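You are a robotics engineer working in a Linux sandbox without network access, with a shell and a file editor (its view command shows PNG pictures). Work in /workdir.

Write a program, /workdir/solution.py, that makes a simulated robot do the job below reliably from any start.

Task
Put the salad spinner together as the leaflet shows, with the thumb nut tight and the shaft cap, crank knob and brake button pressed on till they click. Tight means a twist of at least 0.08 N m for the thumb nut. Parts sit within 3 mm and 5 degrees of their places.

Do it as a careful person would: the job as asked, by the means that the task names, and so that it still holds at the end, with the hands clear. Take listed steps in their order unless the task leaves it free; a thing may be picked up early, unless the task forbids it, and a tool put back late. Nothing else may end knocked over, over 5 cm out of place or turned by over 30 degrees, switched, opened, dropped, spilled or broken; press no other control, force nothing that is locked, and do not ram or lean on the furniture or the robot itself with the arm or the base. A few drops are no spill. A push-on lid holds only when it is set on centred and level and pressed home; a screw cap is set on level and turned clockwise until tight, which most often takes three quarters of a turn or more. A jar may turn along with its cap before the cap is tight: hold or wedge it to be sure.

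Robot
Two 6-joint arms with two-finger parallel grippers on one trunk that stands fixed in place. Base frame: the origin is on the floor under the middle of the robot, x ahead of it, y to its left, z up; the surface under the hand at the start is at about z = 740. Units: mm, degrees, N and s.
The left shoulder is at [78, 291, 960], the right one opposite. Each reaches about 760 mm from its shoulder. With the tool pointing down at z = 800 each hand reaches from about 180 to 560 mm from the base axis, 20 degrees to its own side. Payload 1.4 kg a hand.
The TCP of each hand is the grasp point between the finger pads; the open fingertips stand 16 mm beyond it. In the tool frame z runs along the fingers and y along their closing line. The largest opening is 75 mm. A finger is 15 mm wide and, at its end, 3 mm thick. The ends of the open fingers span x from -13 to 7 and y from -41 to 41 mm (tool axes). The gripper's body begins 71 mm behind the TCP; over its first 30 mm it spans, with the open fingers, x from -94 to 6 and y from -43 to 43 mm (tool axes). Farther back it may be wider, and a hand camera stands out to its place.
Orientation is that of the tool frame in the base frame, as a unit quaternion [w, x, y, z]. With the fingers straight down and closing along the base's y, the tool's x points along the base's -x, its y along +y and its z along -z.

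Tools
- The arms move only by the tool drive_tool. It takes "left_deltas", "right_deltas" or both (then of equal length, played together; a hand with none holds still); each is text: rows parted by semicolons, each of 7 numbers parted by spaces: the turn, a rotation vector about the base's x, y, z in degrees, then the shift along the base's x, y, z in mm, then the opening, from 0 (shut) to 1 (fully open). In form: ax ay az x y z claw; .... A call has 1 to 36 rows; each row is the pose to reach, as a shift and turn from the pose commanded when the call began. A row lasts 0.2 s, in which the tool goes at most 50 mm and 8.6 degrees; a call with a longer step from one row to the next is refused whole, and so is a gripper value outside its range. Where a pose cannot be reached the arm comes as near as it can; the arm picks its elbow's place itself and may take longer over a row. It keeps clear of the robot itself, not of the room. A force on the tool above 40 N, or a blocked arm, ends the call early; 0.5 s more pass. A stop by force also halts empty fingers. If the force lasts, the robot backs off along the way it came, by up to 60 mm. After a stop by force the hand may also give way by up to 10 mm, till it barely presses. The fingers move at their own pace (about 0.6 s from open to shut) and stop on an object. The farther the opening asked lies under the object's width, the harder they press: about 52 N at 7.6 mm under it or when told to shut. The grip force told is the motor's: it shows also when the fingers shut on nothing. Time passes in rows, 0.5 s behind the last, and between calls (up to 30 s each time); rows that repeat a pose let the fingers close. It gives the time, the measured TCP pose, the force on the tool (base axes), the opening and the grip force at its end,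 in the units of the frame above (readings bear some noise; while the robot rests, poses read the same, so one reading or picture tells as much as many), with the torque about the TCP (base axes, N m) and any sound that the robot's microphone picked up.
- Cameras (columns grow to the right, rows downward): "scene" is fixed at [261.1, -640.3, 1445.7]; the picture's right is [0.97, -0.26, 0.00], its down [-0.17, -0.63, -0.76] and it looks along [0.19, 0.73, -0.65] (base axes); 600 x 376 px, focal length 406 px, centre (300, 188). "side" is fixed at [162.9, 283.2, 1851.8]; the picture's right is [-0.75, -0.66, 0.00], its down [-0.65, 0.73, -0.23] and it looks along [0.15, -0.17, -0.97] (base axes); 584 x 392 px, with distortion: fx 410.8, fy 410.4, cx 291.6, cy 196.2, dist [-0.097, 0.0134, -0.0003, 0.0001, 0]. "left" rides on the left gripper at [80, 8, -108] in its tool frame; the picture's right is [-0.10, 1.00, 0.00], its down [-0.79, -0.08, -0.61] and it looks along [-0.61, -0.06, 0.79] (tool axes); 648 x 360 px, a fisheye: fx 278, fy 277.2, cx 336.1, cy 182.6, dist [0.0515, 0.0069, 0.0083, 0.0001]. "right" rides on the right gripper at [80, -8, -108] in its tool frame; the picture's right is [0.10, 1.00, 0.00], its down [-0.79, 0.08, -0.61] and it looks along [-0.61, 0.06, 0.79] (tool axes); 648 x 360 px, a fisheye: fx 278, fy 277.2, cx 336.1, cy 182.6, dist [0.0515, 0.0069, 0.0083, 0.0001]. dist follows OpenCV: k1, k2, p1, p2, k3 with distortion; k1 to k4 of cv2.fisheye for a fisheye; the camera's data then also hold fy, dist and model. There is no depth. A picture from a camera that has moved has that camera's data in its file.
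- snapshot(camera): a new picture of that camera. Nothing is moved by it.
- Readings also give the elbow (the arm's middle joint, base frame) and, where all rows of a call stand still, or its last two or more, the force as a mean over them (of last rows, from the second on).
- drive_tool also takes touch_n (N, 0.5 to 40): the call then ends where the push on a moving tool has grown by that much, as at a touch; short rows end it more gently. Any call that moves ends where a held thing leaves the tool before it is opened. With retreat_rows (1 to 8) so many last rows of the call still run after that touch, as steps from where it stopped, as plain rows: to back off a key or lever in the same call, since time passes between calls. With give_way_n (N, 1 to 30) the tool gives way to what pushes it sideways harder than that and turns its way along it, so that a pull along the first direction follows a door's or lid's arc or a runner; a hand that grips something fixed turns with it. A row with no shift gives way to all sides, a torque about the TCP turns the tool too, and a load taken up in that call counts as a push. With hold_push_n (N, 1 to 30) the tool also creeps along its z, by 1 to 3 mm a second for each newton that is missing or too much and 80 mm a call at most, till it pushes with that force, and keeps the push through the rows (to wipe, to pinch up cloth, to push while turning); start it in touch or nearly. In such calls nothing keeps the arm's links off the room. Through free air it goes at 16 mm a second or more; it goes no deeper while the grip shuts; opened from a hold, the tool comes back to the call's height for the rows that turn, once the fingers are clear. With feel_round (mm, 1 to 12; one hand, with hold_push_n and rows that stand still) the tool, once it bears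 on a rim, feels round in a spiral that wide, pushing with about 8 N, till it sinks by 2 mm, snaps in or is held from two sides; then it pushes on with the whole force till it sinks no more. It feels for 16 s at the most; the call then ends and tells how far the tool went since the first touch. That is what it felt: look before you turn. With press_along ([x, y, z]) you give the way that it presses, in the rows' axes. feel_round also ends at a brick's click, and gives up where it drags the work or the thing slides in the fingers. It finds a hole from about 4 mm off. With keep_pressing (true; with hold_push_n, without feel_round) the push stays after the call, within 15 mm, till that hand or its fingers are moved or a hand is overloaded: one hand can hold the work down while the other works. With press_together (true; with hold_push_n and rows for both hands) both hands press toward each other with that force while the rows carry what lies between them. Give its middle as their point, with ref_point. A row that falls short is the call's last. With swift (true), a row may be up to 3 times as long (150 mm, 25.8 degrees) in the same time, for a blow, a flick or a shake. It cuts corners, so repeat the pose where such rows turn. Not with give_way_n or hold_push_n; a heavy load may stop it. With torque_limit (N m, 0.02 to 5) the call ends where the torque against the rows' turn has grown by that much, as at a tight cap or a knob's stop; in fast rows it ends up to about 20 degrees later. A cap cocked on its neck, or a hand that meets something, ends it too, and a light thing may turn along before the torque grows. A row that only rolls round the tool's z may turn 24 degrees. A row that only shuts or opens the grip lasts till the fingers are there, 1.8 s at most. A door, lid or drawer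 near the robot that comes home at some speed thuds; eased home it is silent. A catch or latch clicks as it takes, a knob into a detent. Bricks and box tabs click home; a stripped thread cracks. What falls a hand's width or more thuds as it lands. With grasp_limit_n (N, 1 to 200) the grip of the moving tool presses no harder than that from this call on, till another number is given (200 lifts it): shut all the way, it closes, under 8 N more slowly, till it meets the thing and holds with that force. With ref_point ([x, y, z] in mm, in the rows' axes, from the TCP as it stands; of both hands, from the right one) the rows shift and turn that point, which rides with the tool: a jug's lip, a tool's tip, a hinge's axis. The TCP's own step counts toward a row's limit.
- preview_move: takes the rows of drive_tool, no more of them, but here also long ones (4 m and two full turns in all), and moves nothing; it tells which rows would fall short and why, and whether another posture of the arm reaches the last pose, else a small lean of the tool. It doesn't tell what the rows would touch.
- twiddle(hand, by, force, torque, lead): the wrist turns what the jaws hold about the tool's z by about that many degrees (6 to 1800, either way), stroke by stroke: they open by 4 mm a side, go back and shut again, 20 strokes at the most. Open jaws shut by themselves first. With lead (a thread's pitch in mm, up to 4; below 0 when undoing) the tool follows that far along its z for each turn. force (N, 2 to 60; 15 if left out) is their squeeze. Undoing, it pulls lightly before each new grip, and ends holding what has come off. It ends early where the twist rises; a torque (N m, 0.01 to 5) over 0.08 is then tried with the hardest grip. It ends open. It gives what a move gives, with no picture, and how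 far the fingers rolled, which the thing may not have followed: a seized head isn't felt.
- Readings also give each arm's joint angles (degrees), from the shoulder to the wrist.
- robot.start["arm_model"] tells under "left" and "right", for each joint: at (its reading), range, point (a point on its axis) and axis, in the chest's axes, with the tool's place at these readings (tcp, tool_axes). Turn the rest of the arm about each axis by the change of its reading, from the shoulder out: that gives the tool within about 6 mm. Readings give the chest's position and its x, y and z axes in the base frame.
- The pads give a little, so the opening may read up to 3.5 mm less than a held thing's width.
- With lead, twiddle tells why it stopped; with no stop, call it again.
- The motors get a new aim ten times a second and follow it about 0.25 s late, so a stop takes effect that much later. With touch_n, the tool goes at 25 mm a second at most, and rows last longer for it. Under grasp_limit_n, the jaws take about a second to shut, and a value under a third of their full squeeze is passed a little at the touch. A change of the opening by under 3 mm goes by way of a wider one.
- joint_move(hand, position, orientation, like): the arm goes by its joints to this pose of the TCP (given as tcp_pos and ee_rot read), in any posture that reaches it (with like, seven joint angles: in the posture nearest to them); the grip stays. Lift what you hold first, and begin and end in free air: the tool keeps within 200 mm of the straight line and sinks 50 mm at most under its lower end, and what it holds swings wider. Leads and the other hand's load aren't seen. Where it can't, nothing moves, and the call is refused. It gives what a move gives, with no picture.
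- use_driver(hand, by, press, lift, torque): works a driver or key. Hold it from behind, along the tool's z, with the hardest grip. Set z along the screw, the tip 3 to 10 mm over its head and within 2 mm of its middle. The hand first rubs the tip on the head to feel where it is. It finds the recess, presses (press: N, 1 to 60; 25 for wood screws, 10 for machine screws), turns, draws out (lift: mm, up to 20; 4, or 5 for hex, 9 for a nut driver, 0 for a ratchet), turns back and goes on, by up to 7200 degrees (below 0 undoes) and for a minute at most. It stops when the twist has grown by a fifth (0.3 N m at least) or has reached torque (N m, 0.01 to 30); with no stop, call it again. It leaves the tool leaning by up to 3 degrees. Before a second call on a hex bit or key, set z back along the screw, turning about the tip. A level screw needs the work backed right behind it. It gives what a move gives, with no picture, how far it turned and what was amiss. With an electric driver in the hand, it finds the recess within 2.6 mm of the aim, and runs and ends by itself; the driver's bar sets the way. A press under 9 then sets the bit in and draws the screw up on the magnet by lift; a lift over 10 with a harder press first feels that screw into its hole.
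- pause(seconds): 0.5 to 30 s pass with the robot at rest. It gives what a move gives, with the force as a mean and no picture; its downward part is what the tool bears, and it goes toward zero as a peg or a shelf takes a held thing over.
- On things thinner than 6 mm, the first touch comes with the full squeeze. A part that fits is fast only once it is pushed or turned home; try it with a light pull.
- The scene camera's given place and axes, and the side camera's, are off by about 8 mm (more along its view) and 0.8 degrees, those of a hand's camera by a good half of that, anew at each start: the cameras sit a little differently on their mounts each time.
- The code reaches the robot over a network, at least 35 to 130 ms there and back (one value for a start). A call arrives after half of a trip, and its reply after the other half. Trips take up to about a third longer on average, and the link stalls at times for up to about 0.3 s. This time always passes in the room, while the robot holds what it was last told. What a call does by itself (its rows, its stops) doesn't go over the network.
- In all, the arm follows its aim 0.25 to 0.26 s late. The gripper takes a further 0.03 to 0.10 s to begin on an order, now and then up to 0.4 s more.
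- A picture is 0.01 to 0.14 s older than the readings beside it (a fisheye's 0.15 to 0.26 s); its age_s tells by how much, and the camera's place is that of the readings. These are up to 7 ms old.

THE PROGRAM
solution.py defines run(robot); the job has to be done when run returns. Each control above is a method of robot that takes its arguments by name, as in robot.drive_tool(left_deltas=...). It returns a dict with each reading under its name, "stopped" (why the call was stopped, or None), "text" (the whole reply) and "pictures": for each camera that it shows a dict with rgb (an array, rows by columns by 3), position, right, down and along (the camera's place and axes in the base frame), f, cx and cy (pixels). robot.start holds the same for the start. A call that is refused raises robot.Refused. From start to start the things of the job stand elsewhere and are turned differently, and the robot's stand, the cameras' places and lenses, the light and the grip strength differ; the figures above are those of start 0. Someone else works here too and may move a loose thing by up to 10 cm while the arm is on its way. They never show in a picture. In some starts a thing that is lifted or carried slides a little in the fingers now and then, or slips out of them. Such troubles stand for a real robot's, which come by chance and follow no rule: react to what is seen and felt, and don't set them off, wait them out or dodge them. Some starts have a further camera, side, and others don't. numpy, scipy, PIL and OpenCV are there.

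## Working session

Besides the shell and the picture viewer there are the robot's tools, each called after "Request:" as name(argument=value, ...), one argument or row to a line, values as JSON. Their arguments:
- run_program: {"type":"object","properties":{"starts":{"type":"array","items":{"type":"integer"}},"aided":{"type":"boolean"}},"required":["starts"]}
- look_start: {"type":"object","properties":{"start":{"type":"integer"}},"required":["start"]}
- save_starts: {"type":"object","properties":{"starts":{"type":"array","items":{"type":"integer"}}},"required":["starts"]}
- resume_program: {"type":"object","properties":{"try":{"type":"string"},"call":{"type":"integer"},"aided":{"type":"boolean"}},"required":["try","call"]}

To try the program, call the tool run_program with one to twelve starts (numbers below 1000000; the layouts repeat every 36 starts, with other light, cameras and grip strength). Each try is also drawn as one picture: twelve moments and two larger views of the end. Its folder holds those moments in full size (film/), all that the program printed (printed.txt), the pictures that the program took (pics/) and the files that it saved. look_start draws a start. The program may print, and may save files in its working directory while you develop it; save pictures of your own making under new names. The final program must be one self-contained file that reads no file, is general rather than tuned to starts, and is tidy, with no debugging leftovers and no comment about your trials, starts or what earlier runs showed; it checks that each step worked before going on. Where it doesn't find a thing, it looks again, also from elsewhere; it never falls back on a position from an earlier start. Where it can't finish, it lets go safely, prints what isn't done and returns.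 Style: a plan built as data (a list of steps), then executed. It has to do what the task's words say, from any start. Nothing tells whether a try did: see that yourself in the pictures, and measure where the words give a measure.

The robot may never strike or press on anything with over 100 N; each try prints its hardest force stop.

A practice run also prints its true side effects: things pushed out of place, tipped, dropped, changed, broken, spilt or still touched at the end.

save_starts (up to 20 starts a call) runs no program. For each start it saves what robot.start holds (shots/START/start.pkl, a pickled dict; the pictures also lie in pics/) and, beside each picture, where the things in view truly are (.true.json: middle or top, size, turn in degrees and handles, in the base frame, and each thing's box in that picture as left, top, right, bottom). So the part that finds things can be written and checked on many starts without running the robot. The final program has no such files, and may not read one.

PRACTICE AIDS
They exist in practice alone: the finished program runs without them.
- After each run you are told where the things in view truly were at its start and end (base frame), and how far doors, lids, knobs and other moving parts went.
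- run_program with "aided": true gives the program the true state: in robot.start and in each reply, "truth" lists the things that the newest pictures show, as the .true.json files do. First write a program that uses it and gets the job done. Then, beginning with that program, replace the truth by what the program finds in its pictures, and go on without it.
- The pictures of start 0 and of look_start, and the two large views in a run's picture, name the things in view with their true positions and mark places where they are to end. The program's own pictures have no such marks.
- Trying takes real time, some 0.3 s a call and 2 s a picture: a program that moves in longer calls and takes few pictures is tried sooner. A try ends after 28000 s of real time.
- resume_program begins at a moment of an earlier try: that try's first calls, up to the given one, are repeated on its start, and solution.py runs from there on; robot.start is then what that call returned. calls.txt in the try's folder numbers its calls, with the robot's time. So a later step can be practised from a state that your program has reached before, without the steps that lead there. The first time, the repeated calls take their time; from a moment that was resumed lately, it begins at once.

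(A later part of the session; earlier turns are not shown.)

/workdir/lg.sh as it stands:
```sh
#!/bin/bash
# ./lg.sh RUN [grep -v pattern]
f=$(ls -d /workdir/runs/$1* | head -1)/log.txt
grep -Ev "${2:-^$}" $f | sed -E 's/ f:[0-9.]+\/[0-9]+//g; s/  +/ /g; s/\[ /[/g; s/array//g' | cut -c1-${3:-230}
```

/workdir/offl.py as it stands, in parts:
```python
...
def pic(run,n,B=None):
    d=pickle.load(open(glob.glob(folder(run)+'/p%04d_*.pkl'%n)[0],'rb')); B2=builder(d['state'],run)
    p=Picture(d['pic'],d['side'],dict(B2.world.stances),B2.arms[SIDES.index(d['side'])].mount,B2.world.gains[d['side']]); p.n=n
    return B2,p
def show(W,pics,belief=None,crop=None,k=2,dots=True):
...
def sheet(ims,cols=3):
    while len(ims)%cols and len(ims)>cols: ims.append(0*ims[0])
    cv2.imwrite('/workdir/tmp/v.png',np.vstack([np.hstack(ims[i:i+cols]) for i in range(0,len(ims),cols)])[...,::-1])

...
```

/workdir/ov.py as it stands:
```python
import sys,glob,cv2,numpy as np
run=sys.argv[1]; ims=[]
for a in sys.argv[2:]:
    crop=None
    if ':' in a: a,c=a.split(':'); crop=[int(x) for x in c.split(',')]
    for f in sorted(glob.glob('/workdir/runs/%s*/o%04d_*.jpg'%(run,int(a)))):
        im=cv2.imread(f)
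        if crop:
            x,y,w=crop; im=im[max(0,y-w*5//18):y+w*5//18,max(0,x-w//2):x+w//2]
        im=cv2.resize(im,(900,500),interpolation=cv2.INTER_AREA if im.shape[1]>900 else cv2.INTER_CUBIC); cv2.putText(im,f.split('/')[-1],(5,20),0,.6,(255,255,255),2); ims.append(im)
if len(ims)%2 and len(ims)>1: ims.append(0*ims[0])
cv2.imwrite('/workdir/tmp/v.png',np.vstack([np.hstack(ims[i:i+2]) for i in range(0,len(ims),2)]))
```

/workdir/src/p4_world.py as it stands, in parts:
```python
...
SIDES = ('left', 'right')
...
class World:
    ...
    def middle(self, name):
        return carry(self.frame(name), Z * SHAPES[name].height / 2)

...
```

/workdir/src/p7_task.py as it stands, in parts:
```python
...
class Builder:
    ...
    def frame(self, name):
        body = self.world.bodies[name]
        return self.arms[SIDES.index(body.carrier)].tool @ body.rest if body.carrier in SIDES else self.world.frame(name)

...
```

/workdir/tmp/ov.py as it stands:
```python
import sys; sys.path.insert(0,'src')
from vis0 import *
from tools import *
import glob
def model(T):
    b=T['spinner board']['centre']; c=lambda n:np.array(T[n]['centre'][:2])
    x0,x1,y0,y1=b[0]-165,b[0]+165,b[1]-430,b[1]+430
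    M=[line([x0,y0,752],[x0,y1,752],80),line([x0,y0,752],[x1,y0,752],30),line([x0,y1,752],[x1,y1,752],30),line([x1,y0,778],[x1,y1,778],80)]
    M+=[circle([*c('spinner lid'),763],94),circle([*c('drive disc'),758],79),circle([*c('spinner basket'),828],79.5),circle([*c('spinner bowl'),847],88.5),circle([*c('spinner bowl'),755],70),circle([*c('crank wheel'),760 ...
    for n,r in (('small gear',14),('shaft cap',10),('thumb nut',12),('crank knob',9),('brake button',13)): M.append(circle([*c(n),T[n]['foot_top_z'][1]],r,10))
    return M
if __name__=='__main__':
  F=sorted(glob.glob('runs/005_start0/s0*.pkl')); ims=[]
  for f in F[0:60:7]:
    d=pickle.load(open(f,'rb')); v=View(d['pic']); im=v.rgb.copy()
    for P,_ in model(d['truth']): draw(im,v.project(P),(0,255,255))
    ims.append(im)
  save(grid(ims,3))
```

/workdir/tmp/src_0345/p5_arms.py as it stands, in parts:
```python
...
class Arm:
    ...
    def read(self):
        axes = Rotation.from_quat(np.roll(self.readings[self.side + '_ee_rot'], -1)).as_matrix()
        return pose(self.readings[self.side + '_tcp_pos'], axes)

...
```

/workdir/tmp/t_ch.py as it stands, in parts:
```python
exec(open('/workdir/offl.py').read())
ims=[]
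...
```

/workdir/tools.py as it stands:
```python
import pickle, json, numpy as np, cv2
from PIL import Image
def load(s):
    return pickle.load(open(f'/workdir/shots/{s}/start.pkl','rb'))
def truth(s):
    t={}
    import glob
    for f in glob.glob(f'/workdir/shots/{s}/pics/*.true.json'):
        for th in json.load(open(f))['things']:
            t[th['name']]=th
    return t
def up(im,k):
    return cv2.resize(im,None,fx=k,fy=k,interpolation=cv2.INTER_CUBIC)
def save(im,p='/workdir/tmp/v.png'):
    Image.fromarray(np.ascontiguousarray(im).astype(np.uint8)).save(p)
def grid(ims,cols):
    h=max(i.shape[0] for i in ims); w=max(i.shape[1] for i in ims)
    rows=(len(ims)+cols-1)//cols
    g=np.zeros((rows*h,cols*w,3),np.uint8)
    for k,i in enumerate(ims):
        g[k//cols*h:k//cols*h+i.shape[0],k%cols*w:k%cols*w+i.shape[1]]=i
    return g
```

```bash
cd /workdir; ./lg.sh 029 "update|settled|checkpoint|search" 260 | sed -n 1,200p
```

```text
[24 62s] calibrated board:0.83/608 lid:0.81/1659 disc:0.77/611 basket:0.67/950 bowl:0.85/1311
[24 65s] choose wheel 0.70 lead 0.65
[24 66s] choose gear 0.42 lead 0.40
[24 67s] choose cap 0.45 lead 0.45
[24 67s] choose nut 0.82 lead 0.82
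[24 68s] choose knob 0.79 lead 0.80
[24 69s] choose button 0.82 lead 0.82
[24 69s] lid E[490.9 -225.9 773.3] y-90 t0.2 T[487, -223, 773] y-90 t0
[24 69s] disc E[336.4 431.5 771.2] y0 t8.0 T[332, 432, 770] y-151 t8
[24 69s] basket E[512. 215. 789.4] y0 t0.5 T[507, 217, 790] y-90 t0
[24 69s] bowl E[496.7 9.9 799.6] y-0 t0.2 T[492, 12, 799] y-90 t0
[24 69s] board E[451.5 10. 765. ] y-0 t0.0 T[447, 12, 759] y-90 t0
[24 69s] wheel E[329.6 -442.1 759.7] y-95 t14.6 T[326, -439, 759] y141 t13
[24 69s] gear E[278.8 181.1 757.5] y-5 t0.1 T[274, 182, 753] y-19 t44
[24 69s] cap E[261.5 224.5 748.6] y0 t0.2 T[258, 225, 750] y97 t90
[24 69s] nut E[286.8 -245.1 760.4] y-0 t0.4 T[283, -243, 760] y45 t0
[24 69s] knob E[349.8 -273.3 768. ] y-0 t0.2 T[346, -271, 768] y84 t0
[24 69s] button E[356.3 237.9 759.9] y0 t0.1 T[352, 239, 759] y-7 t0
[24 69s] move basket left last cost 0.85 site (0, 0, 42) pick [10. 42. 91. 28. 88. -5.] pitch 24 goal [497. 10. 761.] [33. 54. 65. 41. 88. -5.] pitch 24 tilt 0 yaw -23
[33 105s] fingers 0 20.30 tool [509.9 217.6 801.6]
[34 109s] took basket E[511.3 215.2 832.9] y-0 t1.2 T[504, 217, 834] y-90 t1 w 20.30
[37 125s] watch 2 [387.8 -68.2 965.5] [37. 1. 113. 23. 91. 0.]
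[39 130s] in hand basket E[491. 9.6 894. ] y-23 t0.1 T[485, 11, 894] y-113 t0 miss [-5.4 -0.3 95.7] | bowl E[496.7 9.8 799.6] y-0 t0.2 T[492, 12, 799] y-90 t0
[43 144s] in hand basket E[495.8 10.7 842.5] y-23 t0.7 T[491, 12, 842] y-113 t1 miss [-0.9 1.2 44.2] | bowl E[496.7 9.8 799.6] y-0 t0.2 T[492, 12, 799] y-90 t0
[46 157s] press 3 {} off [0.5 0.1 -0.3] F [-0.4, -0.1, 4.1] w 20.30 T[492, 11, 798] y-113 t0
[51 167s] choose basket 0.67 lead 0.68
[51 167s] checked bowl basket E[496.3 9.8 798.4] y-23 t0.2 T[492, 11, 798] y-113 t0
[51 167s] move disc left last cost 2.75 site (0, 0, 18) pick [-26. 20. 135. 10. 96. 34.] pitch 20 goal [496. 10. 829.] [33. 51. 60. 49. 88. -5.] pitch 24 tilt 0 yaw -98
[61 198s] fingers 0 10.90 tool [333.7 430. 779.8]
[62 201s] took disc E[336.4 432.2 823.1] y0 t7.7 T[333, 433, 823] y-151 t8 w 10.90
[66 222s] watch 2 [377.9 -67.4 976.6] [32. 12. 93. 52. 67. -45.]
[68 226s] in hand disc E[493.9 8.6 880.9] y-98 t0.2 T[489, 11, 881] y111 t0 miss [-2.4 -1.1 30.8] | bowl E[496.2 9.7 799.7] y-0 t0.2 T[492, 12, 799] y-90 t0
[73 241s] in hand disc E[495.6 10.2 878. ] y-98 t0.4 T[491, 12, 877] y111 t0 miss [-0.8 0.5 27.8] | bowl E[496.1 9.6 799.7] y-0 t0.2 T[492, 12, 799] y-90 t0
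[75 248s] press 3 {} off [-0. 0.3 0.6] F [-0.7, -0.7, 2.8] w 10.90 T[491, 12, 850] y111 t0
[80 256s] choose disc 0.75 lead 0.74
[80 256s] checked bowl disc E[496.8 10. 850.2] y-98 t0.2 T[492, 12, 850] y111 t0
[80 257s] move lid right last cost 3.75 site (46.3, 0.0, 20) pick [4. 39. 97. 27. 83. -26.] pitch 16 goal [497. 10. 839.] [35. 48. 61. 58. 101. 41.] pitch 16 tilt 0 yaw -128
[90 280s] fingers 0 7.50 tool [488.2 -272.3 783.2]
[91 284s] took lid E[488. -225.2 820.8] y-90 t0.7 T[484, -225, 820] y-90 t1 w 7.50
[95 301s] watch 2 [520.7 164.3 961.9] [16. 44. 48. 72. 89. -3.]
[97 304s] in hand lid E[492.2 7.9 896.4] y-129 t1.3 T[488, 9, 896] y-127 t2 miss [-4.7 -2.2 35.9] | bowl E[496.7 9.6 799.8] y-0 t0.2 T[492, 12, 799] y-90 t0
[101 316s] in hand lid E[498.3 7. 902.7] y-128 t0.5 T[492, 12, 902] y-127 t1 miss [1.3 -2.6 42.2] | bowl E[496.7 9.5 799.7] y-0 t0.2 T[492, 12, 799] y-90 t0
[103 320s] in hand lid E[495.8 10.4 901.2] y-129 t0.4 T[492, 12, 900] y-128 t1 miss [-1.1 0.9 40.7] | bowl E[496.6 9.5 799.8] y-0 t0.2 T[492, 12, 799] y-90 t0
[109 343s] press 3 {} off [-0. 1.2 0.4] F [1.5, 1.1, 0.8] w 7.50 T[493, 12, 860] y-127 t0
[114 352s] choose lid 0.76 lead 0.75
[114 352s] checked bowl lid E[497.3 9.4 860.5] y-128 t0.2 T[493, 12, 860] y-127 t0
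[123 377s] choose gear 0.80 lead 0.18
[123 377s] located gear E[278.5 179.8 754.6] y-176 t42.6 T[274, 182, 753] y-19 t44
[123 377s] move gear right last cost 5.87 site (0, 0, 7.5) pick [73. 56. 72. 39. 93. -101.] pitch 11 goal [497. 9. 853.] [37. 37. 86. 19. 95. 6.] pitch 37 tilt 0 yaw 44
[129 400s] reply ["right hand out of reach, approached as far as the arm can: row 12 (row 12: the arm would meet the robot's body; short by 11.0 mm and 0.0 degrees)"]
[129 400s] TROUBLE the right arm did not get through
[129 400s] move gear right last cost 13.87 site (0, 0, 7.5) pick [73. 56. 72. 39. 93. -101.] pitch 11 goal [497. 9. 853.] [37. 37. 86. 19. 95. 6.] pitch 37 tilt 0 yaw 44
[131 402s] reply ["right hand out of reach, approached as far as the arm can: row 1 (row 1: the arm would meet the robot's body; short by 35.0 mm and 0.0 degrees)"]
[131 402s] TROUBLE the right arm did not get through
[131 402s] move gear left last cost 14.16 site (0, 0, 7.5) pick [33. 20. 137. 19. 105. 23.] pitch 17 goal [497. 9. 853.] [46. 53. 63. 60. 117. -108.] pitch 28 tilt 0 yaw 44
[143 434s] reply ["left hand out of reach, approached as far as the arm can: row 3 (row 3: the arm would meet the robot's body; short by 8.0 mm and 0.0 degrees)"]
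[143 434s] TROUBLE the left arm did not get through
[143 434s] move gear right last cost 21.73 site (0, 0, 7.5) pick [73. 57. 72. 40. 93. -101.] pitch 10 goal [497. 9. 853.] [37. 37. 86. 19. 95. 6.] pitch 37 tilt 0 yaw 44
[151 456s] reply ["right hand out of reach, approached as far as the arm can: row 12 (row 12: the arm would meet the robot's body; short by 12.0 mm and 0.0 degrees)"]
[151 456s] TROUBLE the right arm did not get through
[151 456s] move gear left last cost 21.96 site (0, 0, 7.5) pick [33. 20. 137. 19. 105. 23.] pitch 16 goal [497. 9. 853.] [46. 53. 63. 60. 117. -108.] pitch 28 tilt 0 yaw 44
[164 488s] reply ["left hand out of reach, approached as far as the arm can: row 3 (row 3: the arm would meet the robot's body; short by 7.0 mm and 0.0 degrees)"]
[166 496s] fingers 0 16.50 tool [275.8 178.2 777.3]
[168 500s] TROUBLE the fingers missed the gear
[174 515s] choose gear 0.81 lead 0.24
[174 515s] located gear E[278.7 183.7 753.8] y-179 t40.3 T[274, 186, 753] y-23 t40
[174 517s] move gear right last cost 29.58 site (0, 0, 7.5) pick [69. 60. 62. 48. 81. -100.] pitch 11 goal [497. 10. 853.] [38. 31. 101. -0. 97. 6.] pitch 47 tilt 0 yaw 44
[186 559s] fingers 0 27.80 tool [277. 183.8 768.3]
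[187 562s] took gear E[279. 187.3 794.9] y-179 t40.2 T[272, 188, 795] y-22 t42 w 27.80
[192 587s] watch 2 [555. 142.5 947.2] [16. 44. 55. 56. 81. -16.]
[194 593s] choose gear 0.64 lead 0.65
[194 593s] in hand gear E[497.9 9.3 899.8] y44 t9.6 T[493, 12, 898] y-154 t9 miss [1. -1.1 40.8] | disc E[497.5 9.6 852.5] y-98 t0.4 T[492, 12, 850] y111 t0
[198 609s] in hand gear E[498.6 8.4 886.7] y43 t1.1 T[494, 11, 886] y-154 t0 miss [1.1 -1.3 27.7] | disc E[497.5 9.7 852.6] y-98 t0.4 T[492, 12, 850] y111 t0
[205 645s] press 3 {} off [1.2 0.4 7.3] F [-2.4, -1.1, 3.7] w 27.80 T[494, 13, 866] y-154 t1
[206 656s] press 3 {} turn off [2. -1. -0.2] F [-4.1, -1.8, 0.2] w 27.80 T[494, 13, 859] y-119 t0
[211 671s] choose gear 0.74 lead 0.53
[211 671s] checked disc gear E[497.8 9.9 859.1] y74 t0.4 T[493, 12, 856] y-124 t1
[219 696s] choose cap 0.74 lead 0.35
[219 696s] turned over cap
[219 696s] located cap E[262.9 223. 750.9] y3 t91.5 T[258, 225, 750] y97 t90
[219 696s] move cap left relay cost 82.81 site (0, 0, 8) pick [16. 22. 137. 24. 91. 21.] pitch 2 goal [321. 25. 763.] [48. 45. 91. 48. 90. -29.] pitch 0 tilt 90 yaw 133
[225 714s] fingers 0 19.00 tool [262.8 223.5 761.9]
[226 716s] took cap E[265.2 223. 789.4] y3 t91.7 T[261, 225, 787] y96 t91 w 19.00
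[236 753s] choose cap 0.73 lead 0.32
[236 753s] located cap E[320. 34.9 764.3] y-69 t91.2 T[315, 37, 762] y14 t90
[236 755s] move cap right relay cost 11.29 site (0, 0, 8) pick [62. 66. 54. 71. 100. -39.] pitch 16 goal [319. 29. 758.] [42. 33. 124. -10. 53. -45.] pitch 47 tilt 28 yaw 97
[247 796s] fingers 0 19.10 tool [318. 38.1 773.9]
[248 799s] took cap E[318.4 35.7 802.5] y-61 t90.9 T[314, 38, 799] y13 t89 w 19.10
[259 834s] choose cap 0.75 lead 0.37
[259 834s] located cap E[318. 22.8 760.8] y-0 t0.2 T[313, 25, 760] y-3 t0
[259 835s] move cap left last cost 1.95 site (0, 0, 8) pick [46. 30. 121. 9. 91. 0.] pitch 24 goal [498. 10. 865.] [33. 51. 56. 54. 90. 1.] pitch 24 tilt 0 yaw 14
[269 868s] fingers 0 18.90 tool [314.6 24.6 771.4]
[270 871s] took cap E[319. 19.7 798.3] y0 t0.5 T[313, 22, 798] y-3 t1 w 18.90
[273 889s] watch 2 [380.8 -72.2 964.7] [37. -7. 126. 8. 91. 1.]
[275 893s] in hand cap E[496. 9.1 900.8] y14 t0.8 T[490, 11, 900] y11 t1 miss [-2.6 -0.3 27.4] | disc E[498.4 9.5 852.4] y-98 t0.4 T[493, 12, 850] y112 t0
[278 903s] in hand cap E[499.6 10.5 888.1] y14 t0.8 T[493, 13, 888] y11 t2 miss [1. 1. 14.7] | disc E[498.4 9.5 852.4] y-98 t0.4 T[493, 12, 850] y112 t0
[281 920s] press 3 {} off [1.4 -1.4 -1.1] F [0.0, -0.1, 3.8] w 18.90 T[494, 11, 872] y11 t2
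[282 933s] reply ['heard: snap']
[282 933s] press 14 {} off [1.4 -0.8 -3. ] F [-0.6, 1.0, 11.9] w 18.90 T[494, 11, 871] y11 t3
[283 941s] press 3 {} off [1.5 -0.9 -2.6] F [-1.2, 1.3, 5.8] w 18.90 T[494, 11, 871] y11 t3
[288 955s] choose cap 0.72 lead 0.72
[288 955s] checked disc cap E[499.2 8.9 873.4] y14 t0.4 T[494, 11, 871] y11 t0
[297 979s] choose wheel 0.71 lead 0.66
[297 979s] located wheel E[328.6 -441.4 759.2] y-95 t12.7 T[326, -439, 759] y141 t13
[297 979s] move wheel right last cost 3.25 site (0, 0, 18) pick [-34. 26. 124. 26. 91. 45.] pitch 4 goal [470. -27. 851.] [35. 45. 64. 54. 96. 20.] pitch 17 tilt 1 yaw -1
[303 996s] fingers 0 16.40 tool [328.8 -445. 775.9]
[304 1000s] took wheel E[330.2 -442.3 793.1] y-95 t12.7 T[326, -441, 793] y142 t13 w 16.40
[309 1026s] watch 2 [532. 143.5 980.1] [16. 38. 56. 61. 79. -21.]
[311 1029s] in hand wheel E[466.7 -27.7 900.5] y-0 t0.7 T[462, -25, 901] y-125 t1 miss [-2.4 -0.4 37.9] | lid E[497.8 9.1 860.3] y-128 t0.7 T[493, 11, 860] y-127 t0
[318 1054s] in hand wheel E[469.4 -27.6 901.5] y-7 t0.9 T[464, -25, 901] y-132 t2 miss [0.5 -0.5 38.8] | lid E[497.6 9.1 860.3] y-128 t0.7 T[493, 11, 860] y-127 t0
[323 1088s] press 3 {} off [0.5 0.7 0.4] F [0.3, -0.9, 0.6] w 16.40 T[464, -24, 864] y-131 t3
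[328 1099s] choose wheel 0.70 lead 0.69
[328 1099s] checked lid wheel E[468.2 -26.6 862.8] y-7 t0.6 T[465, -24, 863] y-131 t0
[335 1122s] choose nut 0.79 lead 0.36
[335 1123s] located nut E[287.5 -245.1 760.5] y-0 t0.1 T[283, -243, 760] y45 t0
[335 1123s] move nut left last cost 1.63 site (0, 0, 8.5) pick [67. 67. 53. 34. 94. 5.] pitch 31 goal [468. -26. 872.] [39. 41. 74. 38. 94. 5.] pitch 32 tilt 1 yaw 28
[345 1159s] fingers 0 22.90 tool [286.2 -242.2 771.9]
[346 1162s] took nut E[289.7 -247.1 794.7] y-0 t0.5 T[285, -243, 794] y46 t4 w 22.90
[350 1182s] watch 2 [348.7 -106.6 972.4] [36. -18. 133. 13. 91. 1.]
[352 1185s] in hand nut E[464.3 -25. 899.6] y28 t3.0 T[459, -23, 899] y74 t4 miss [-3.6 1.5 20. ] | lid E[497.3 9.8 860.3] y-129 t0.6 T[493, 12, 860] y-128 t0
[359 1212s] in hand nut E[468. -28. 898.4] y28 t1.5 T[462, -25, 898] y74 t2 miss [-0.1 -1.4 18.7] | lid E[497.4 9.7 860.3] y-129 t0.6 T[493, 12, 860] y-128 t0
[363 1233s] press 3 {} off [0.3 -1.4 6.1] F [0.6, 0.5, 3.5] w 23.20 T[464, -23, 886] y74 t0
[368 1244s] choose nut 0.60 lead 0.60
[368 1244s] checked lid nut E[467.8 -26.5 885.4] y28 t0.5 T[464, -23, 886] y74 t0
[368 1244s] strokes left 18.09 (108, 'pitch 37')
[368 1244s] strokes right 13.54 (144, 'pitch 16')
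[379 1278s] fingers 0 23.10 tool [470.1 -26.9 895.7]
[380 1303s] press 6 {'torque_limit': 0.2} turn off [1.1 0.7 6.5] F [-4.1, -2.3, 7.3] w 23.20 T[464, -24, 885] y-106 t0
[383 1315s] stroke 179.60 False dragged 0.44 above 5.77 share 0.66 nut E[468.4 -26.4 885.6] y28 t0.5 T[463, -25, 885] y-105 t0 lid E[496.7 8.8 860.5] y-129 t0.5 T[492, 11, 860] y-129 t0 T [-0.02, 0.02]
[386 1326s] fingers 0 23.20 tool [468.8 -26.5 895.7]
[387 1353s] press 6 {'torque_limit': 0.2} turn off [1.1 0.8 5.8] F [-5.2, -4.3, 8.1] w 23.10 T[464, -24, 885] y75 t0
[390 1362s] stroke 180.00 False dragged 0.52 above 5.02 share 0.65 nut E[468.6 -26.1 884.9] y27 t0.4 T[463, -25, 885] y75 t0 lid E[497.2 8.8 860.5] y-130 t0.5 T[493, 10, 860] y-130 t0 T [0.02, 0.01]
[393 1375s] fingers 0 23.00 tool [468.9 -26.1 895.4]
[394 1404s] press 6 {'torque_limit': 0.2} turn off [1.1 0.7 5. ] F [-3.6, -2.0, 7.8] w 23.00 T[464, -24, 884] y-104 t0
[397 1415s] stroke 179.63 False dragged 0.32 above 4.47 share 0.65 nut E[468.8 -25.7 884.4] y27 t0.4 T[464, -24, 884] y-104 t0 lid E[497.6 9.1 860.6] y-130 t0.4 T[493, 11, 860] y-130 t0 T [-0.01, 0.01]
[400 1426s] fingers 0 23.10 tool [469.7 -26.6 897.6]
[401 1452s] press 6 {'torque_limit': 0.2} turn off [1.1 0.7 4.5] F [-1.0, -1.0, 8.0] w 23.10 T[464, -24, 884] y77 t0
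[404 1461s] stroke 179.53 False dragged 0.55 above 4.00 share 0.55 nut E[468.8 -25.3 884. ] y26 t0.4 T[464, -24, 884] y77 t0 lid E[497.9 9.2 860.6] y-131 t0.4 T[493, 11, 860] y-130 t0 T [0.01, 0.02]
[407 1473s] fingers 0 22.70 tool [469.4 -26.2 894.3]
[408 1501s] press 6 {'torque_limit': 0.2} turn off [1.2 0.7 4. ] F [-3.9, -2.7, 7.6] w 23.00 T[464, -24, 883] y-102 t0
[411 1512s] stroke 179.68 False dragged 0.15 above 3.54 share 0.61 nut E[468.6 -25.4 883.5] y26 t0.3 T[463, -24, 883] y-102 t0 lid E[497.7 9. 860.5] y-131 t0.4 T[493, 11, 860] y-131 t0 T [0.0, 0.0]
[414 1522s] fingers 0 22.90 tool [469. -25.2 892.4]
[415 1545s] press 6 {'torque_limit': 0.2} turn off [1.2 0.7 3.5] F [-5.4, -3.6, 6.7] w 22.90 T[463, -24, 883] y79 t0
[418 1554s] stroke 179.51 False dragged 0.20 above 3.03 share 0.60 nut E[468.7 -25.7 882.9] y26 t0.4 T[463, -24, 883] y79 t0 lid E[498. 8.7 860.6] y-131 t0.5 T[493, 11, 860] y-131 t0 T [-0.01, 0.04]
[421 1564s] fingers 0 22.70 tool [469. -25.5 895.4]
[422 1591s] press 6 {'torque_limit': 0.2} turn off [1.2 0.7 3. ] F [-4.4, -3.9, 8.5] w 22.90 T[463, -24, 882] y-101 t0
[425 1603s] stroke 179.71 False dragged 0.12 above 2.38 share 0.51 nut E[468.5 -25.7 882.3] y26 t0.5 T[463, -24, 882] y-101 t0 lid E[497.8 8.6 860.6] y-131 t0.5 T[493, 11, 860] y-131 t0 T [0.01, 0.04]
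[428 1616s] fingers 0 22.80 tool [470. -26.7 895.1]
[429 1646s] press 6 {'torque_limit': 0.2} turn off [1.2 0.7 2.4] F [-2.8, -1.3, 5.3] w 23.20 T[463, -24, 882] y80 t0
[432 1657s] stroke 179.52 False dragged 0.12 above 1.96 share 0.56 nut E[468.4 -24.5 881.8] y26 t0.5 T[463, -24, 882] y80 t0 lid E[497.9 9.7 860.5] y-131 t0.5 T[493, 11, 860] y-131 t0 T [-0.01, -0.02]
[435 1670s] fingers 0 23.20 tool [468.6 -25.2 892.4]
[436 1701s] press 6 {'torque_limit': 0.2} turn off [1.2 0.6 2. ] F [-4.4, -4.0, 8.2] w 22.70 T[463, -23, 881] y-100 t0
[439 1710s] stroke 179.47 False dragged 0.33 above 1.51 share 0.55 nut E[468. -23.9 881.5] y25 t0.6 T[463, -23, 881] y-100 t0 lid E[497.7 10.2 860.6] y-132 t0.5 T[494, 11, 860] y-131 t0 T [-0.03, 0.01]
[442 1722s] fingers 0 22.80 tool [467.1 -23.2 894.9]
[443 1746s] press 6 {'torque_limit': 0.2} turn off [1.2 0.6 1.5] F [-4.6, -3.8, 6.8] w 22.80 T[463, -24, 881] y80 t0
[446 1754s] stroke 179.89 False dragged 0.18 above 0.96 share 0.56 nut E[467.4 -24.4 880.8] y25 t0.6 T[463, -24, 881] y80 t0 lid E[497.2 9.6 860.5] y-132 t0.5 T[493, 11, 860] y-131 t0 T [-0.03, 0.01]
[449 1767s] fingers 0 23.00 tool [467.6 -23. 892.2]
[450 1793s] press 6 {'torque_limit': 0.2} turn off [1.2 0.6 1. ] F [3.1, 2.9, 10.4] w 23.00 T[463, -23, 880] y-99 t0
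[453 1800s] stroke 179.21 False dragged 0.37 above 0.38 share 0.55 nut E[467.5 -23.6 880.5] y25 t0.7 T[463, -23, 880] y-99 t0 lid E[497.5 10.1 860.7] y-132 t0.4 T[494, 11, 860] y-132 t0 T [-0.02, 0.0]
[456 1813s] fingers 0 22.90 tool [467. -23.1 892.2]
[457 1839s] press 6 {'torque_limit': 0.2} turn off [1.2 0.6 0.4] F [-2.9, -3.6, 6.6] w 22.90 T[462, -23, 880] y82 t0
[460 1848s] stroke 178.86 False dragged -0.15 above -0.11 share 0.55 nut E[467.5 -24.1 879.9] y25 t0.6 T[463, -23, 880] y82 t0 lid E[497.4 9.8 860.6] y-132 t0.5 T[493, 11, 860] y-132 t0 T [-0.01, -0.01]
[463 1859s] fingers 0 23.00 tool [467.6 -23.2 892.7]
[464 1869s] reply ['stopped in row 4 (right hand): the torque grew by the amount asked; the commanded pose is now the measured one']
[464 1869s] press 6 {'torque_limit': 0.2} turn off [1.2 0.6 -0.1] F [-2.5, -0.3, 0.4] w 22.80 T[457, -18, 881] y62 t0
[467 1877s] stroke 22.84 True dragged 8.63 above -0.26 share 0.52 nut E[462.3 -19.7 880. ] y16 t0.3 T[457, -18, 880] y62 t0 lid E[496.8 9.4 860.8] y-141 t0.4 T[492, 11, 860] y-140 t0 T [0.01, -0.02]
[469 1883s] fingers 0 23.40 tool [463.6 -20.7 892.9]
[470 1926s] reply ['stopped in row 19 (right hand): the torque grew by the amount asked; the commanded pose is now the measured one']
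[470 1926s] press 10 {'torque_limit': 0.25} turn off [1.3 0.4 -0.3] F [1.0, 1.5, 1.4] w 23.40 T[453, -11, 880] y52 t0
[473 1934s] stroke 132.08 True dragged 10.20 above -0.05 share 0.51 nut E[457.3 -13.6 880.2] y6 t0.5 T[453, -11, 880] y52 t0 lid E[496.5 8.8 860.7] y-151 t0.3 T[493, 12, 860] y-150 t0 T [-0.01, 0.01]
[481 1953s] choose knob 0.70 lead 0.55
[481 1953s] located knob E[350.3 -273.1 768.2] y-0 t0.5 T[346, -271, 768] y84 t0
[481 1953s] move knob right last cost 1.80 site (0, 0, 20) pick [6. 16. 135. 15. 80. -39.] pitch 16 goal [472. 6. 863.] [37. 52. 48. 62. 91. 6.] pitch 16 tilt 1 yaw -14
[488 1973s] fingers 0 16.90 tool [348.8 -274.7 781.9]
[489 1976s] took knob E[352.9 -273. 809.3] y0 t0.7 T[348, -272, 809] y84 t1 w 16.90
[493 1992s] watch 2 [525.4 181.9 973.6] [12. 33. 66. 57. 78. -22.]
[495 1995s] in hand knob E[471.2 6.3 914. ] y-14 t2.0 T[467, 9, 913] y70 t1 miss [-0.3 -0.1 35.6] | wheel E[457.2 -13.5 863.4] y54 t0.8 T[452, -11, 863] y-154 t0
[502 2020s] in hand knob E[472.9 6.8 900.8] y-14 t0.2 T[468, 10, 899] y70 t2 miss [0.9 0. 22.4] | wheel E[457.3 -13.4 863.4] y54 t0.7 T[452, -11, 863] y-154 t0
[507 2039s] press 3 {} off [1.4 0.7 -1.3] F [1.9, 1.3, 2.8] w 16.90 T[469, 10, 877] y70 t2
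[508 2049s] press 14 {} off [2.1 2.1 -3.3] F [-2.5, -2.0, 11.7] w 16.90 T[469, 11, 877] y70 t2
[509 2055s] press 3 {} off [3.2 1.1 -2.8] F [-5.8, -5.3, 5.3] w 16.90 T[470, 11, 877] y70 t2
[510 2064s] press 22 {} off [4. 3. -4.6] F [-2.6, -1.7, 18.7] w 16.90 T[470, 11, 877] y70 t3
[511 2070s] press 3 {} off [3.8 3. -3.5] F [-4.3, -1.9, 8.6] w 16.90 T[471, 12, 877] y70 t3
[512 2079s] press 30 {} off [5.2 4.5 -6.3] F [-4.1, -2.9, 23.6] w 16.90 T[471, 12, 876] y71 t3
[513 2087s] press 3 {} off [4.7 4.3 -4.4] F [-4.9, -2.7, 12.2] w 16.90 T[471, 13, 877] y71 t2
[517 2098s] in hand knob E[473.8 10. 898.4] y-14 t5.7 T[470, 12, 897] y71 t2 miss [2.5 3.1 20.2] | wheel E[457.8 -12.3 863.2] y54 t0.8 T[453, -11, 863] y-154 t0
[517 2098s] TROUBLE the right arm does not reach
[535 2157s] choose knob 0.77 lead 0.34
[535 2157s] located knob E[314.7 103. 768.1] y0 t0.3 T[310, 104, 768] y98 t0
[535 2157s] move knob right last cost 8.43 site (0, 0, 20) pick [59. 36. 111. -6. 89. -2.] pitch 37 goal [473. 8. 862.] [36. 30. 91. 20. 83. -8.] pitch 37 tilt 1 yaw -14
[544 2188s] fingers 0 16.80 tool [310.9 97.5 779.8]
[545 2191s] took knob E[313.9 105. 806.1] y-0 t0.4 T[309, 105, 806] y97 t0 w 16.80
[548 2209s] watch 2 [531.8 138.9 947.9] [17. 38. 65. 53. 81. -17.]
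[550 2213s] in hand knob E[471.3 7.8 914.7] y-14 t1.8 T[466, 10, 915] y84 t0 miss [-1.8 -0.1 36.6] | wheel E[458. -12.3 863. ] y54 t0.7 T[453, -11, 863] y-154 t0
[554 2225s] in hand knob E[474.1 6.5 899.6] y-14 t0.9 T[469, 8, 900] y83 t1 miss [1.6 -1.2 21.5] | wheel E[458. -12.3 863. ] y54 t0.7 T[453, -11, 863] y-154 t0
[556 2231s] in hand knob E[472.3 8.1 898.8] y-14 t0.6 T[467, 10, 899] y84 t1 miss [-0.5 0.2 20.8] | wheel E[458. -12.3 863. ] y54 t0.7 T[453, -11, 863] y-154 t0
[558 2240s] press 3 {} off [3.2 4. -2.5] F [0.0, 0.2, 2.6] w 16.80 T[470, 13, 877] y84 t3
[559 2252s] press 14 {} off [6.7 6.4 -4.3] F [-5.5, -3.5, 14.2] w 16.80 T[473, 16, 877] y84 t4
[560 2260s] press 3 {} off [6.3 7.8 -3.4] F [-3.1, -1.7, 6.2] w 16.80 T[473, 17, 877] y84 t4
[561 2272s] press 22 {} off [9.1 11.8 -6. ] F [-7.2, -5.2, 17.0] w 16.80 T[475, 20, 876] y85 t4
```

View /workdir/runs/029_start61/film.png

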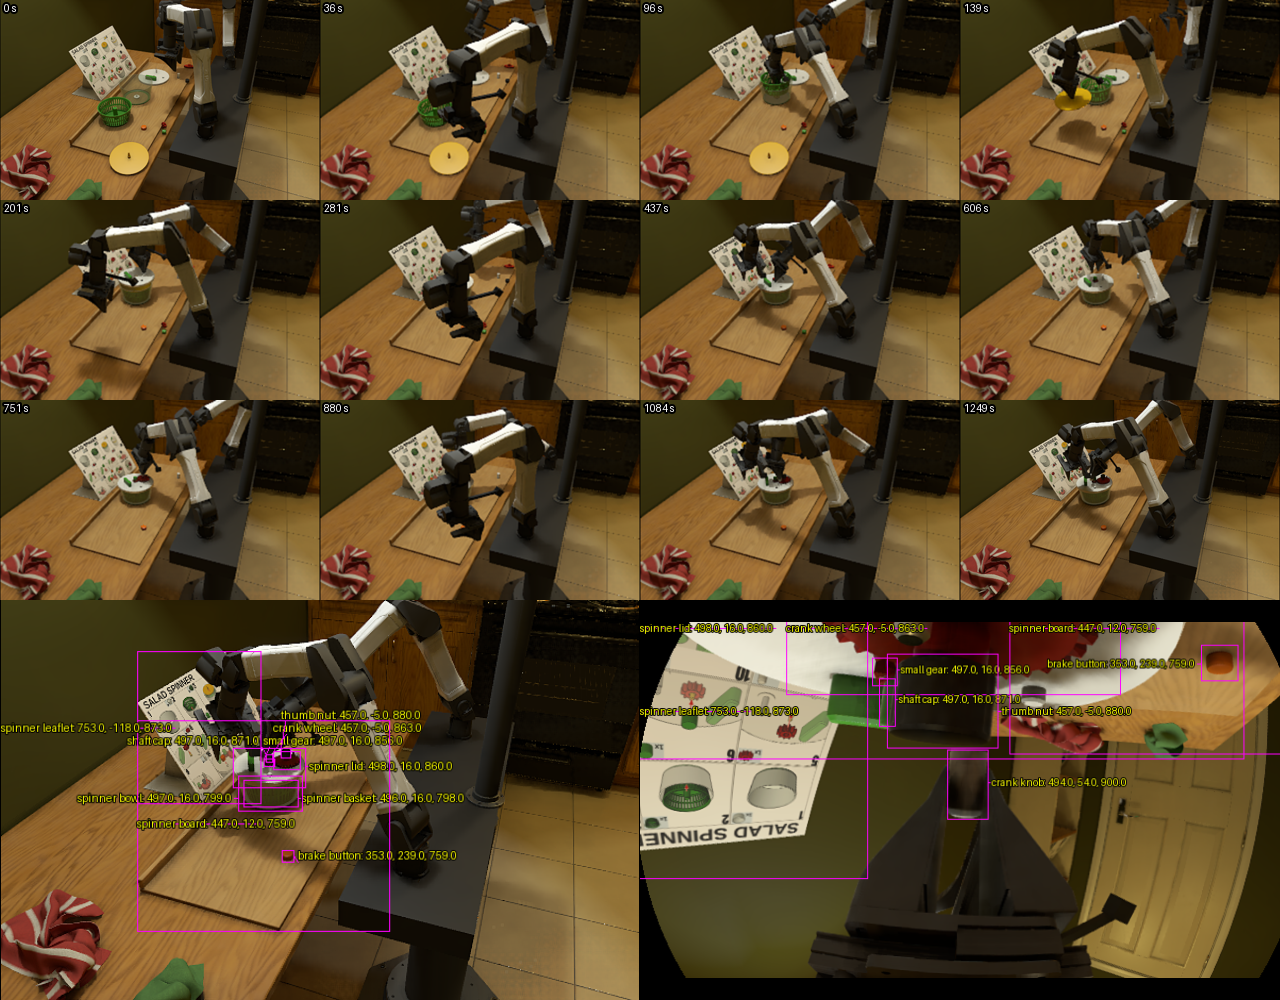

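```bash
cd /workdir && ./lg.sh 029 "update|settled|checkpoint|search" 260 | sed -n 201,230p; python3 ov.py 029 297:648,300,500 300:648,400,600 328 475; ls runs/029_start61/p0*.pkl | sed 's/.*p0//; s/.pkl//' | tr '\n' ' '
```

```text
[562 2279s] press 3 {} off [9.3 12.4 -4.5] F [-5.1, -3.3, 9.2] w 16.80 T[475, 21, 877] y85 t4
[563 2294s] press 30 {} off [17.7 23.4 -16. ] F [-13.1, -7.9, 22.7] w 16.80 T[482, 33, 868] y86 t2
[564 2303s] press 3 {} off [15.8 22.7 -14.8] F [-5.4, -2.4, 9.9] w 16.80 T[480, 32, 867] y86 t1
[568 2318s] in hand knob E[485.1 30.5 900.6] y-13 t6.0 T[480, 32, 900] y86 t1 miss [13.2 20.5 22.7] | wheel E[459.5 -9.8 862.9] y58 t0.7 T[455, -7, 863] y-148 t0
[576 2348s] in hand knob E[473.8 9.4 899.5] y-13 t2.9 T[468, 11, 900] y86 t5 miss [0.3 -2.8 21.5] | wheel E[459.4 -9.3 862.8] y58 t0.7 T[455, -7, 863] y-148 t0
[583 2373s] in hand knob E[472.7 13.2 899.7] y-13 t1.5 T[467, 14, 900] y86 t2 miss [-0.4 1.3 21.7] | wheel E[459.4 -9.3 862.9] y58 t0.7 T[455, -7, 863] y-148 t0
[586 2387s] press 3 {} off [4.9 4.6 -1. ] F [-0.6, 0.0, 2.1] w 16.80 T[472, 18, 877] y86 t2
[587 2401s] press 14 {} off [8.5 9.7 -3.9] F [-6.0, -4.8, 14.1] w 16.80 T[475, 22, 877] y87 t4
[588 2411s] press 3 {} off [9.8 9.1 -2.6] F [-3.8, -2.7, 4.3] w 16.80 T[475, 23, 877] y87 t4
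[589 2427s] press 22 {} off [17.8 21.7 -15. ] F [-8.4, -5.1, 14.9] w 16.80 T[483, 35, 867] y88 t4
[590 2436s] press 3 {} off [18.2 21.3 -13.8] F [-6.5, -3.2, 7.8] w 16.80 T[483, 35, 867] y88 t4
[591 2453s] press 30 {} off [34. 45.2 -14.3] F [-11.7, -6.4, 19.3] w 17.00 T[497, 57, 870] y91 t4
[592 2463s] press 3 {} off [30.5 40.7 -15.3] F [-3.2, 1.2, 8.8] w 17.00 T[494, 53, 866] y91 t2
[596 2478s] choose knob 0.74 lead 0.34
[596 2478s] in hand knob E[498.7 52.1 900.3] y-10 t1.6 T[494, 54, 900] y91 t2 miss [25.4 36.9 22.3] | wheel E[461.4 -7. 862.9] y61 t0.6 T[457, -5, 863] y-118 t0
[596 2478s] TROUBLE the knob has turned in the hand
Traceback (most recent call last):
 File "solution.py", line 2201, in run
 try: (EXPERIMENT or final_run)(P)
 ~~~~~~~~~~~~~~~~~~~~~~~~~^^^
 File "solution.py", line 2076, in run
 builder.carry_out(left[0])
 ~~~~~~~~~~~~~~~~~^^^^^^^^^
 File "solution.py", line 2160, in guarded
 try: return co(B,s)
 ~~^^^^^
 File "solution.py", line 2115, in g
 r=f(self,*a,**k)
 File "solution.py", line 2055, in carry_out
 self.advance(step)
000_left 000_right 004_left 006_left 008_left 010_left 012_left 016_right 018_right 020_right 022_right 024_right 029_left 038_left 039_right 043_left 050_left 051_right 056_left 067_left 068_right 073_left 079_left 080_right 085_right 096_right 097_left 101_right 103_right 113_right 114_left 120_left 123_left 140_left 160_left 171_left 174_left 182_right 193_right 194_left 197_right 198_left 210_right 211_left 217_left 219_left 221_left 233_left 236_left 243_right 256_right 259_right 265_left 274_left 275_right 278_left 287_left 288_right 294_right 297_right 299_right 310_right 311_left 317_right 318_left 327_right 328_left 333_right 335_right 342_left 351_left 352_right 359_left 367_left 368_right 373_right 383_right 390_right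 397_right 404_right 411_right 418_right 425_right 432_right 439_right 446_right 453_right 460_right 467_right 473_right 476_right 479_right 481_right 484_right 494_right 495_left 502_right 516_right 517_left 527_right 529_right 535_left 541_right 549_right 550_left 554_right 556_right 567_right 568_left 575_right 576_left 583_right 595_right 596_left 
```

```bash
cd /workdir && cat > tmp/t_pin.py <<'E'
exec(open('/workdir/offl.py').read())
ims=[]
for n,m in ((294,299),(297,299),(299,299),(310,317),(311,317),(327,333),(328,333),(473,476),(476,479),(494,502),(495,502),(502,516)):
    B,p=pic('029',n); B2,_=pic('029',m); W=B2.world if m<305 or m>330 else B.world
    c=B.frame('wheel')[:3,3] if B.world.bodies['wheel'].carrier in SIDES else W.middle('wheel')
    im=show(W,[p],crop=c,k=4,dots=False)[0]; cv2.putText(im,str(n),(5,25),0,.8,(255,255,255),2); ims.append(im)
sheet(ims,4)
E
python3 tmp/t_pin.py
```

```text
(no output)
```

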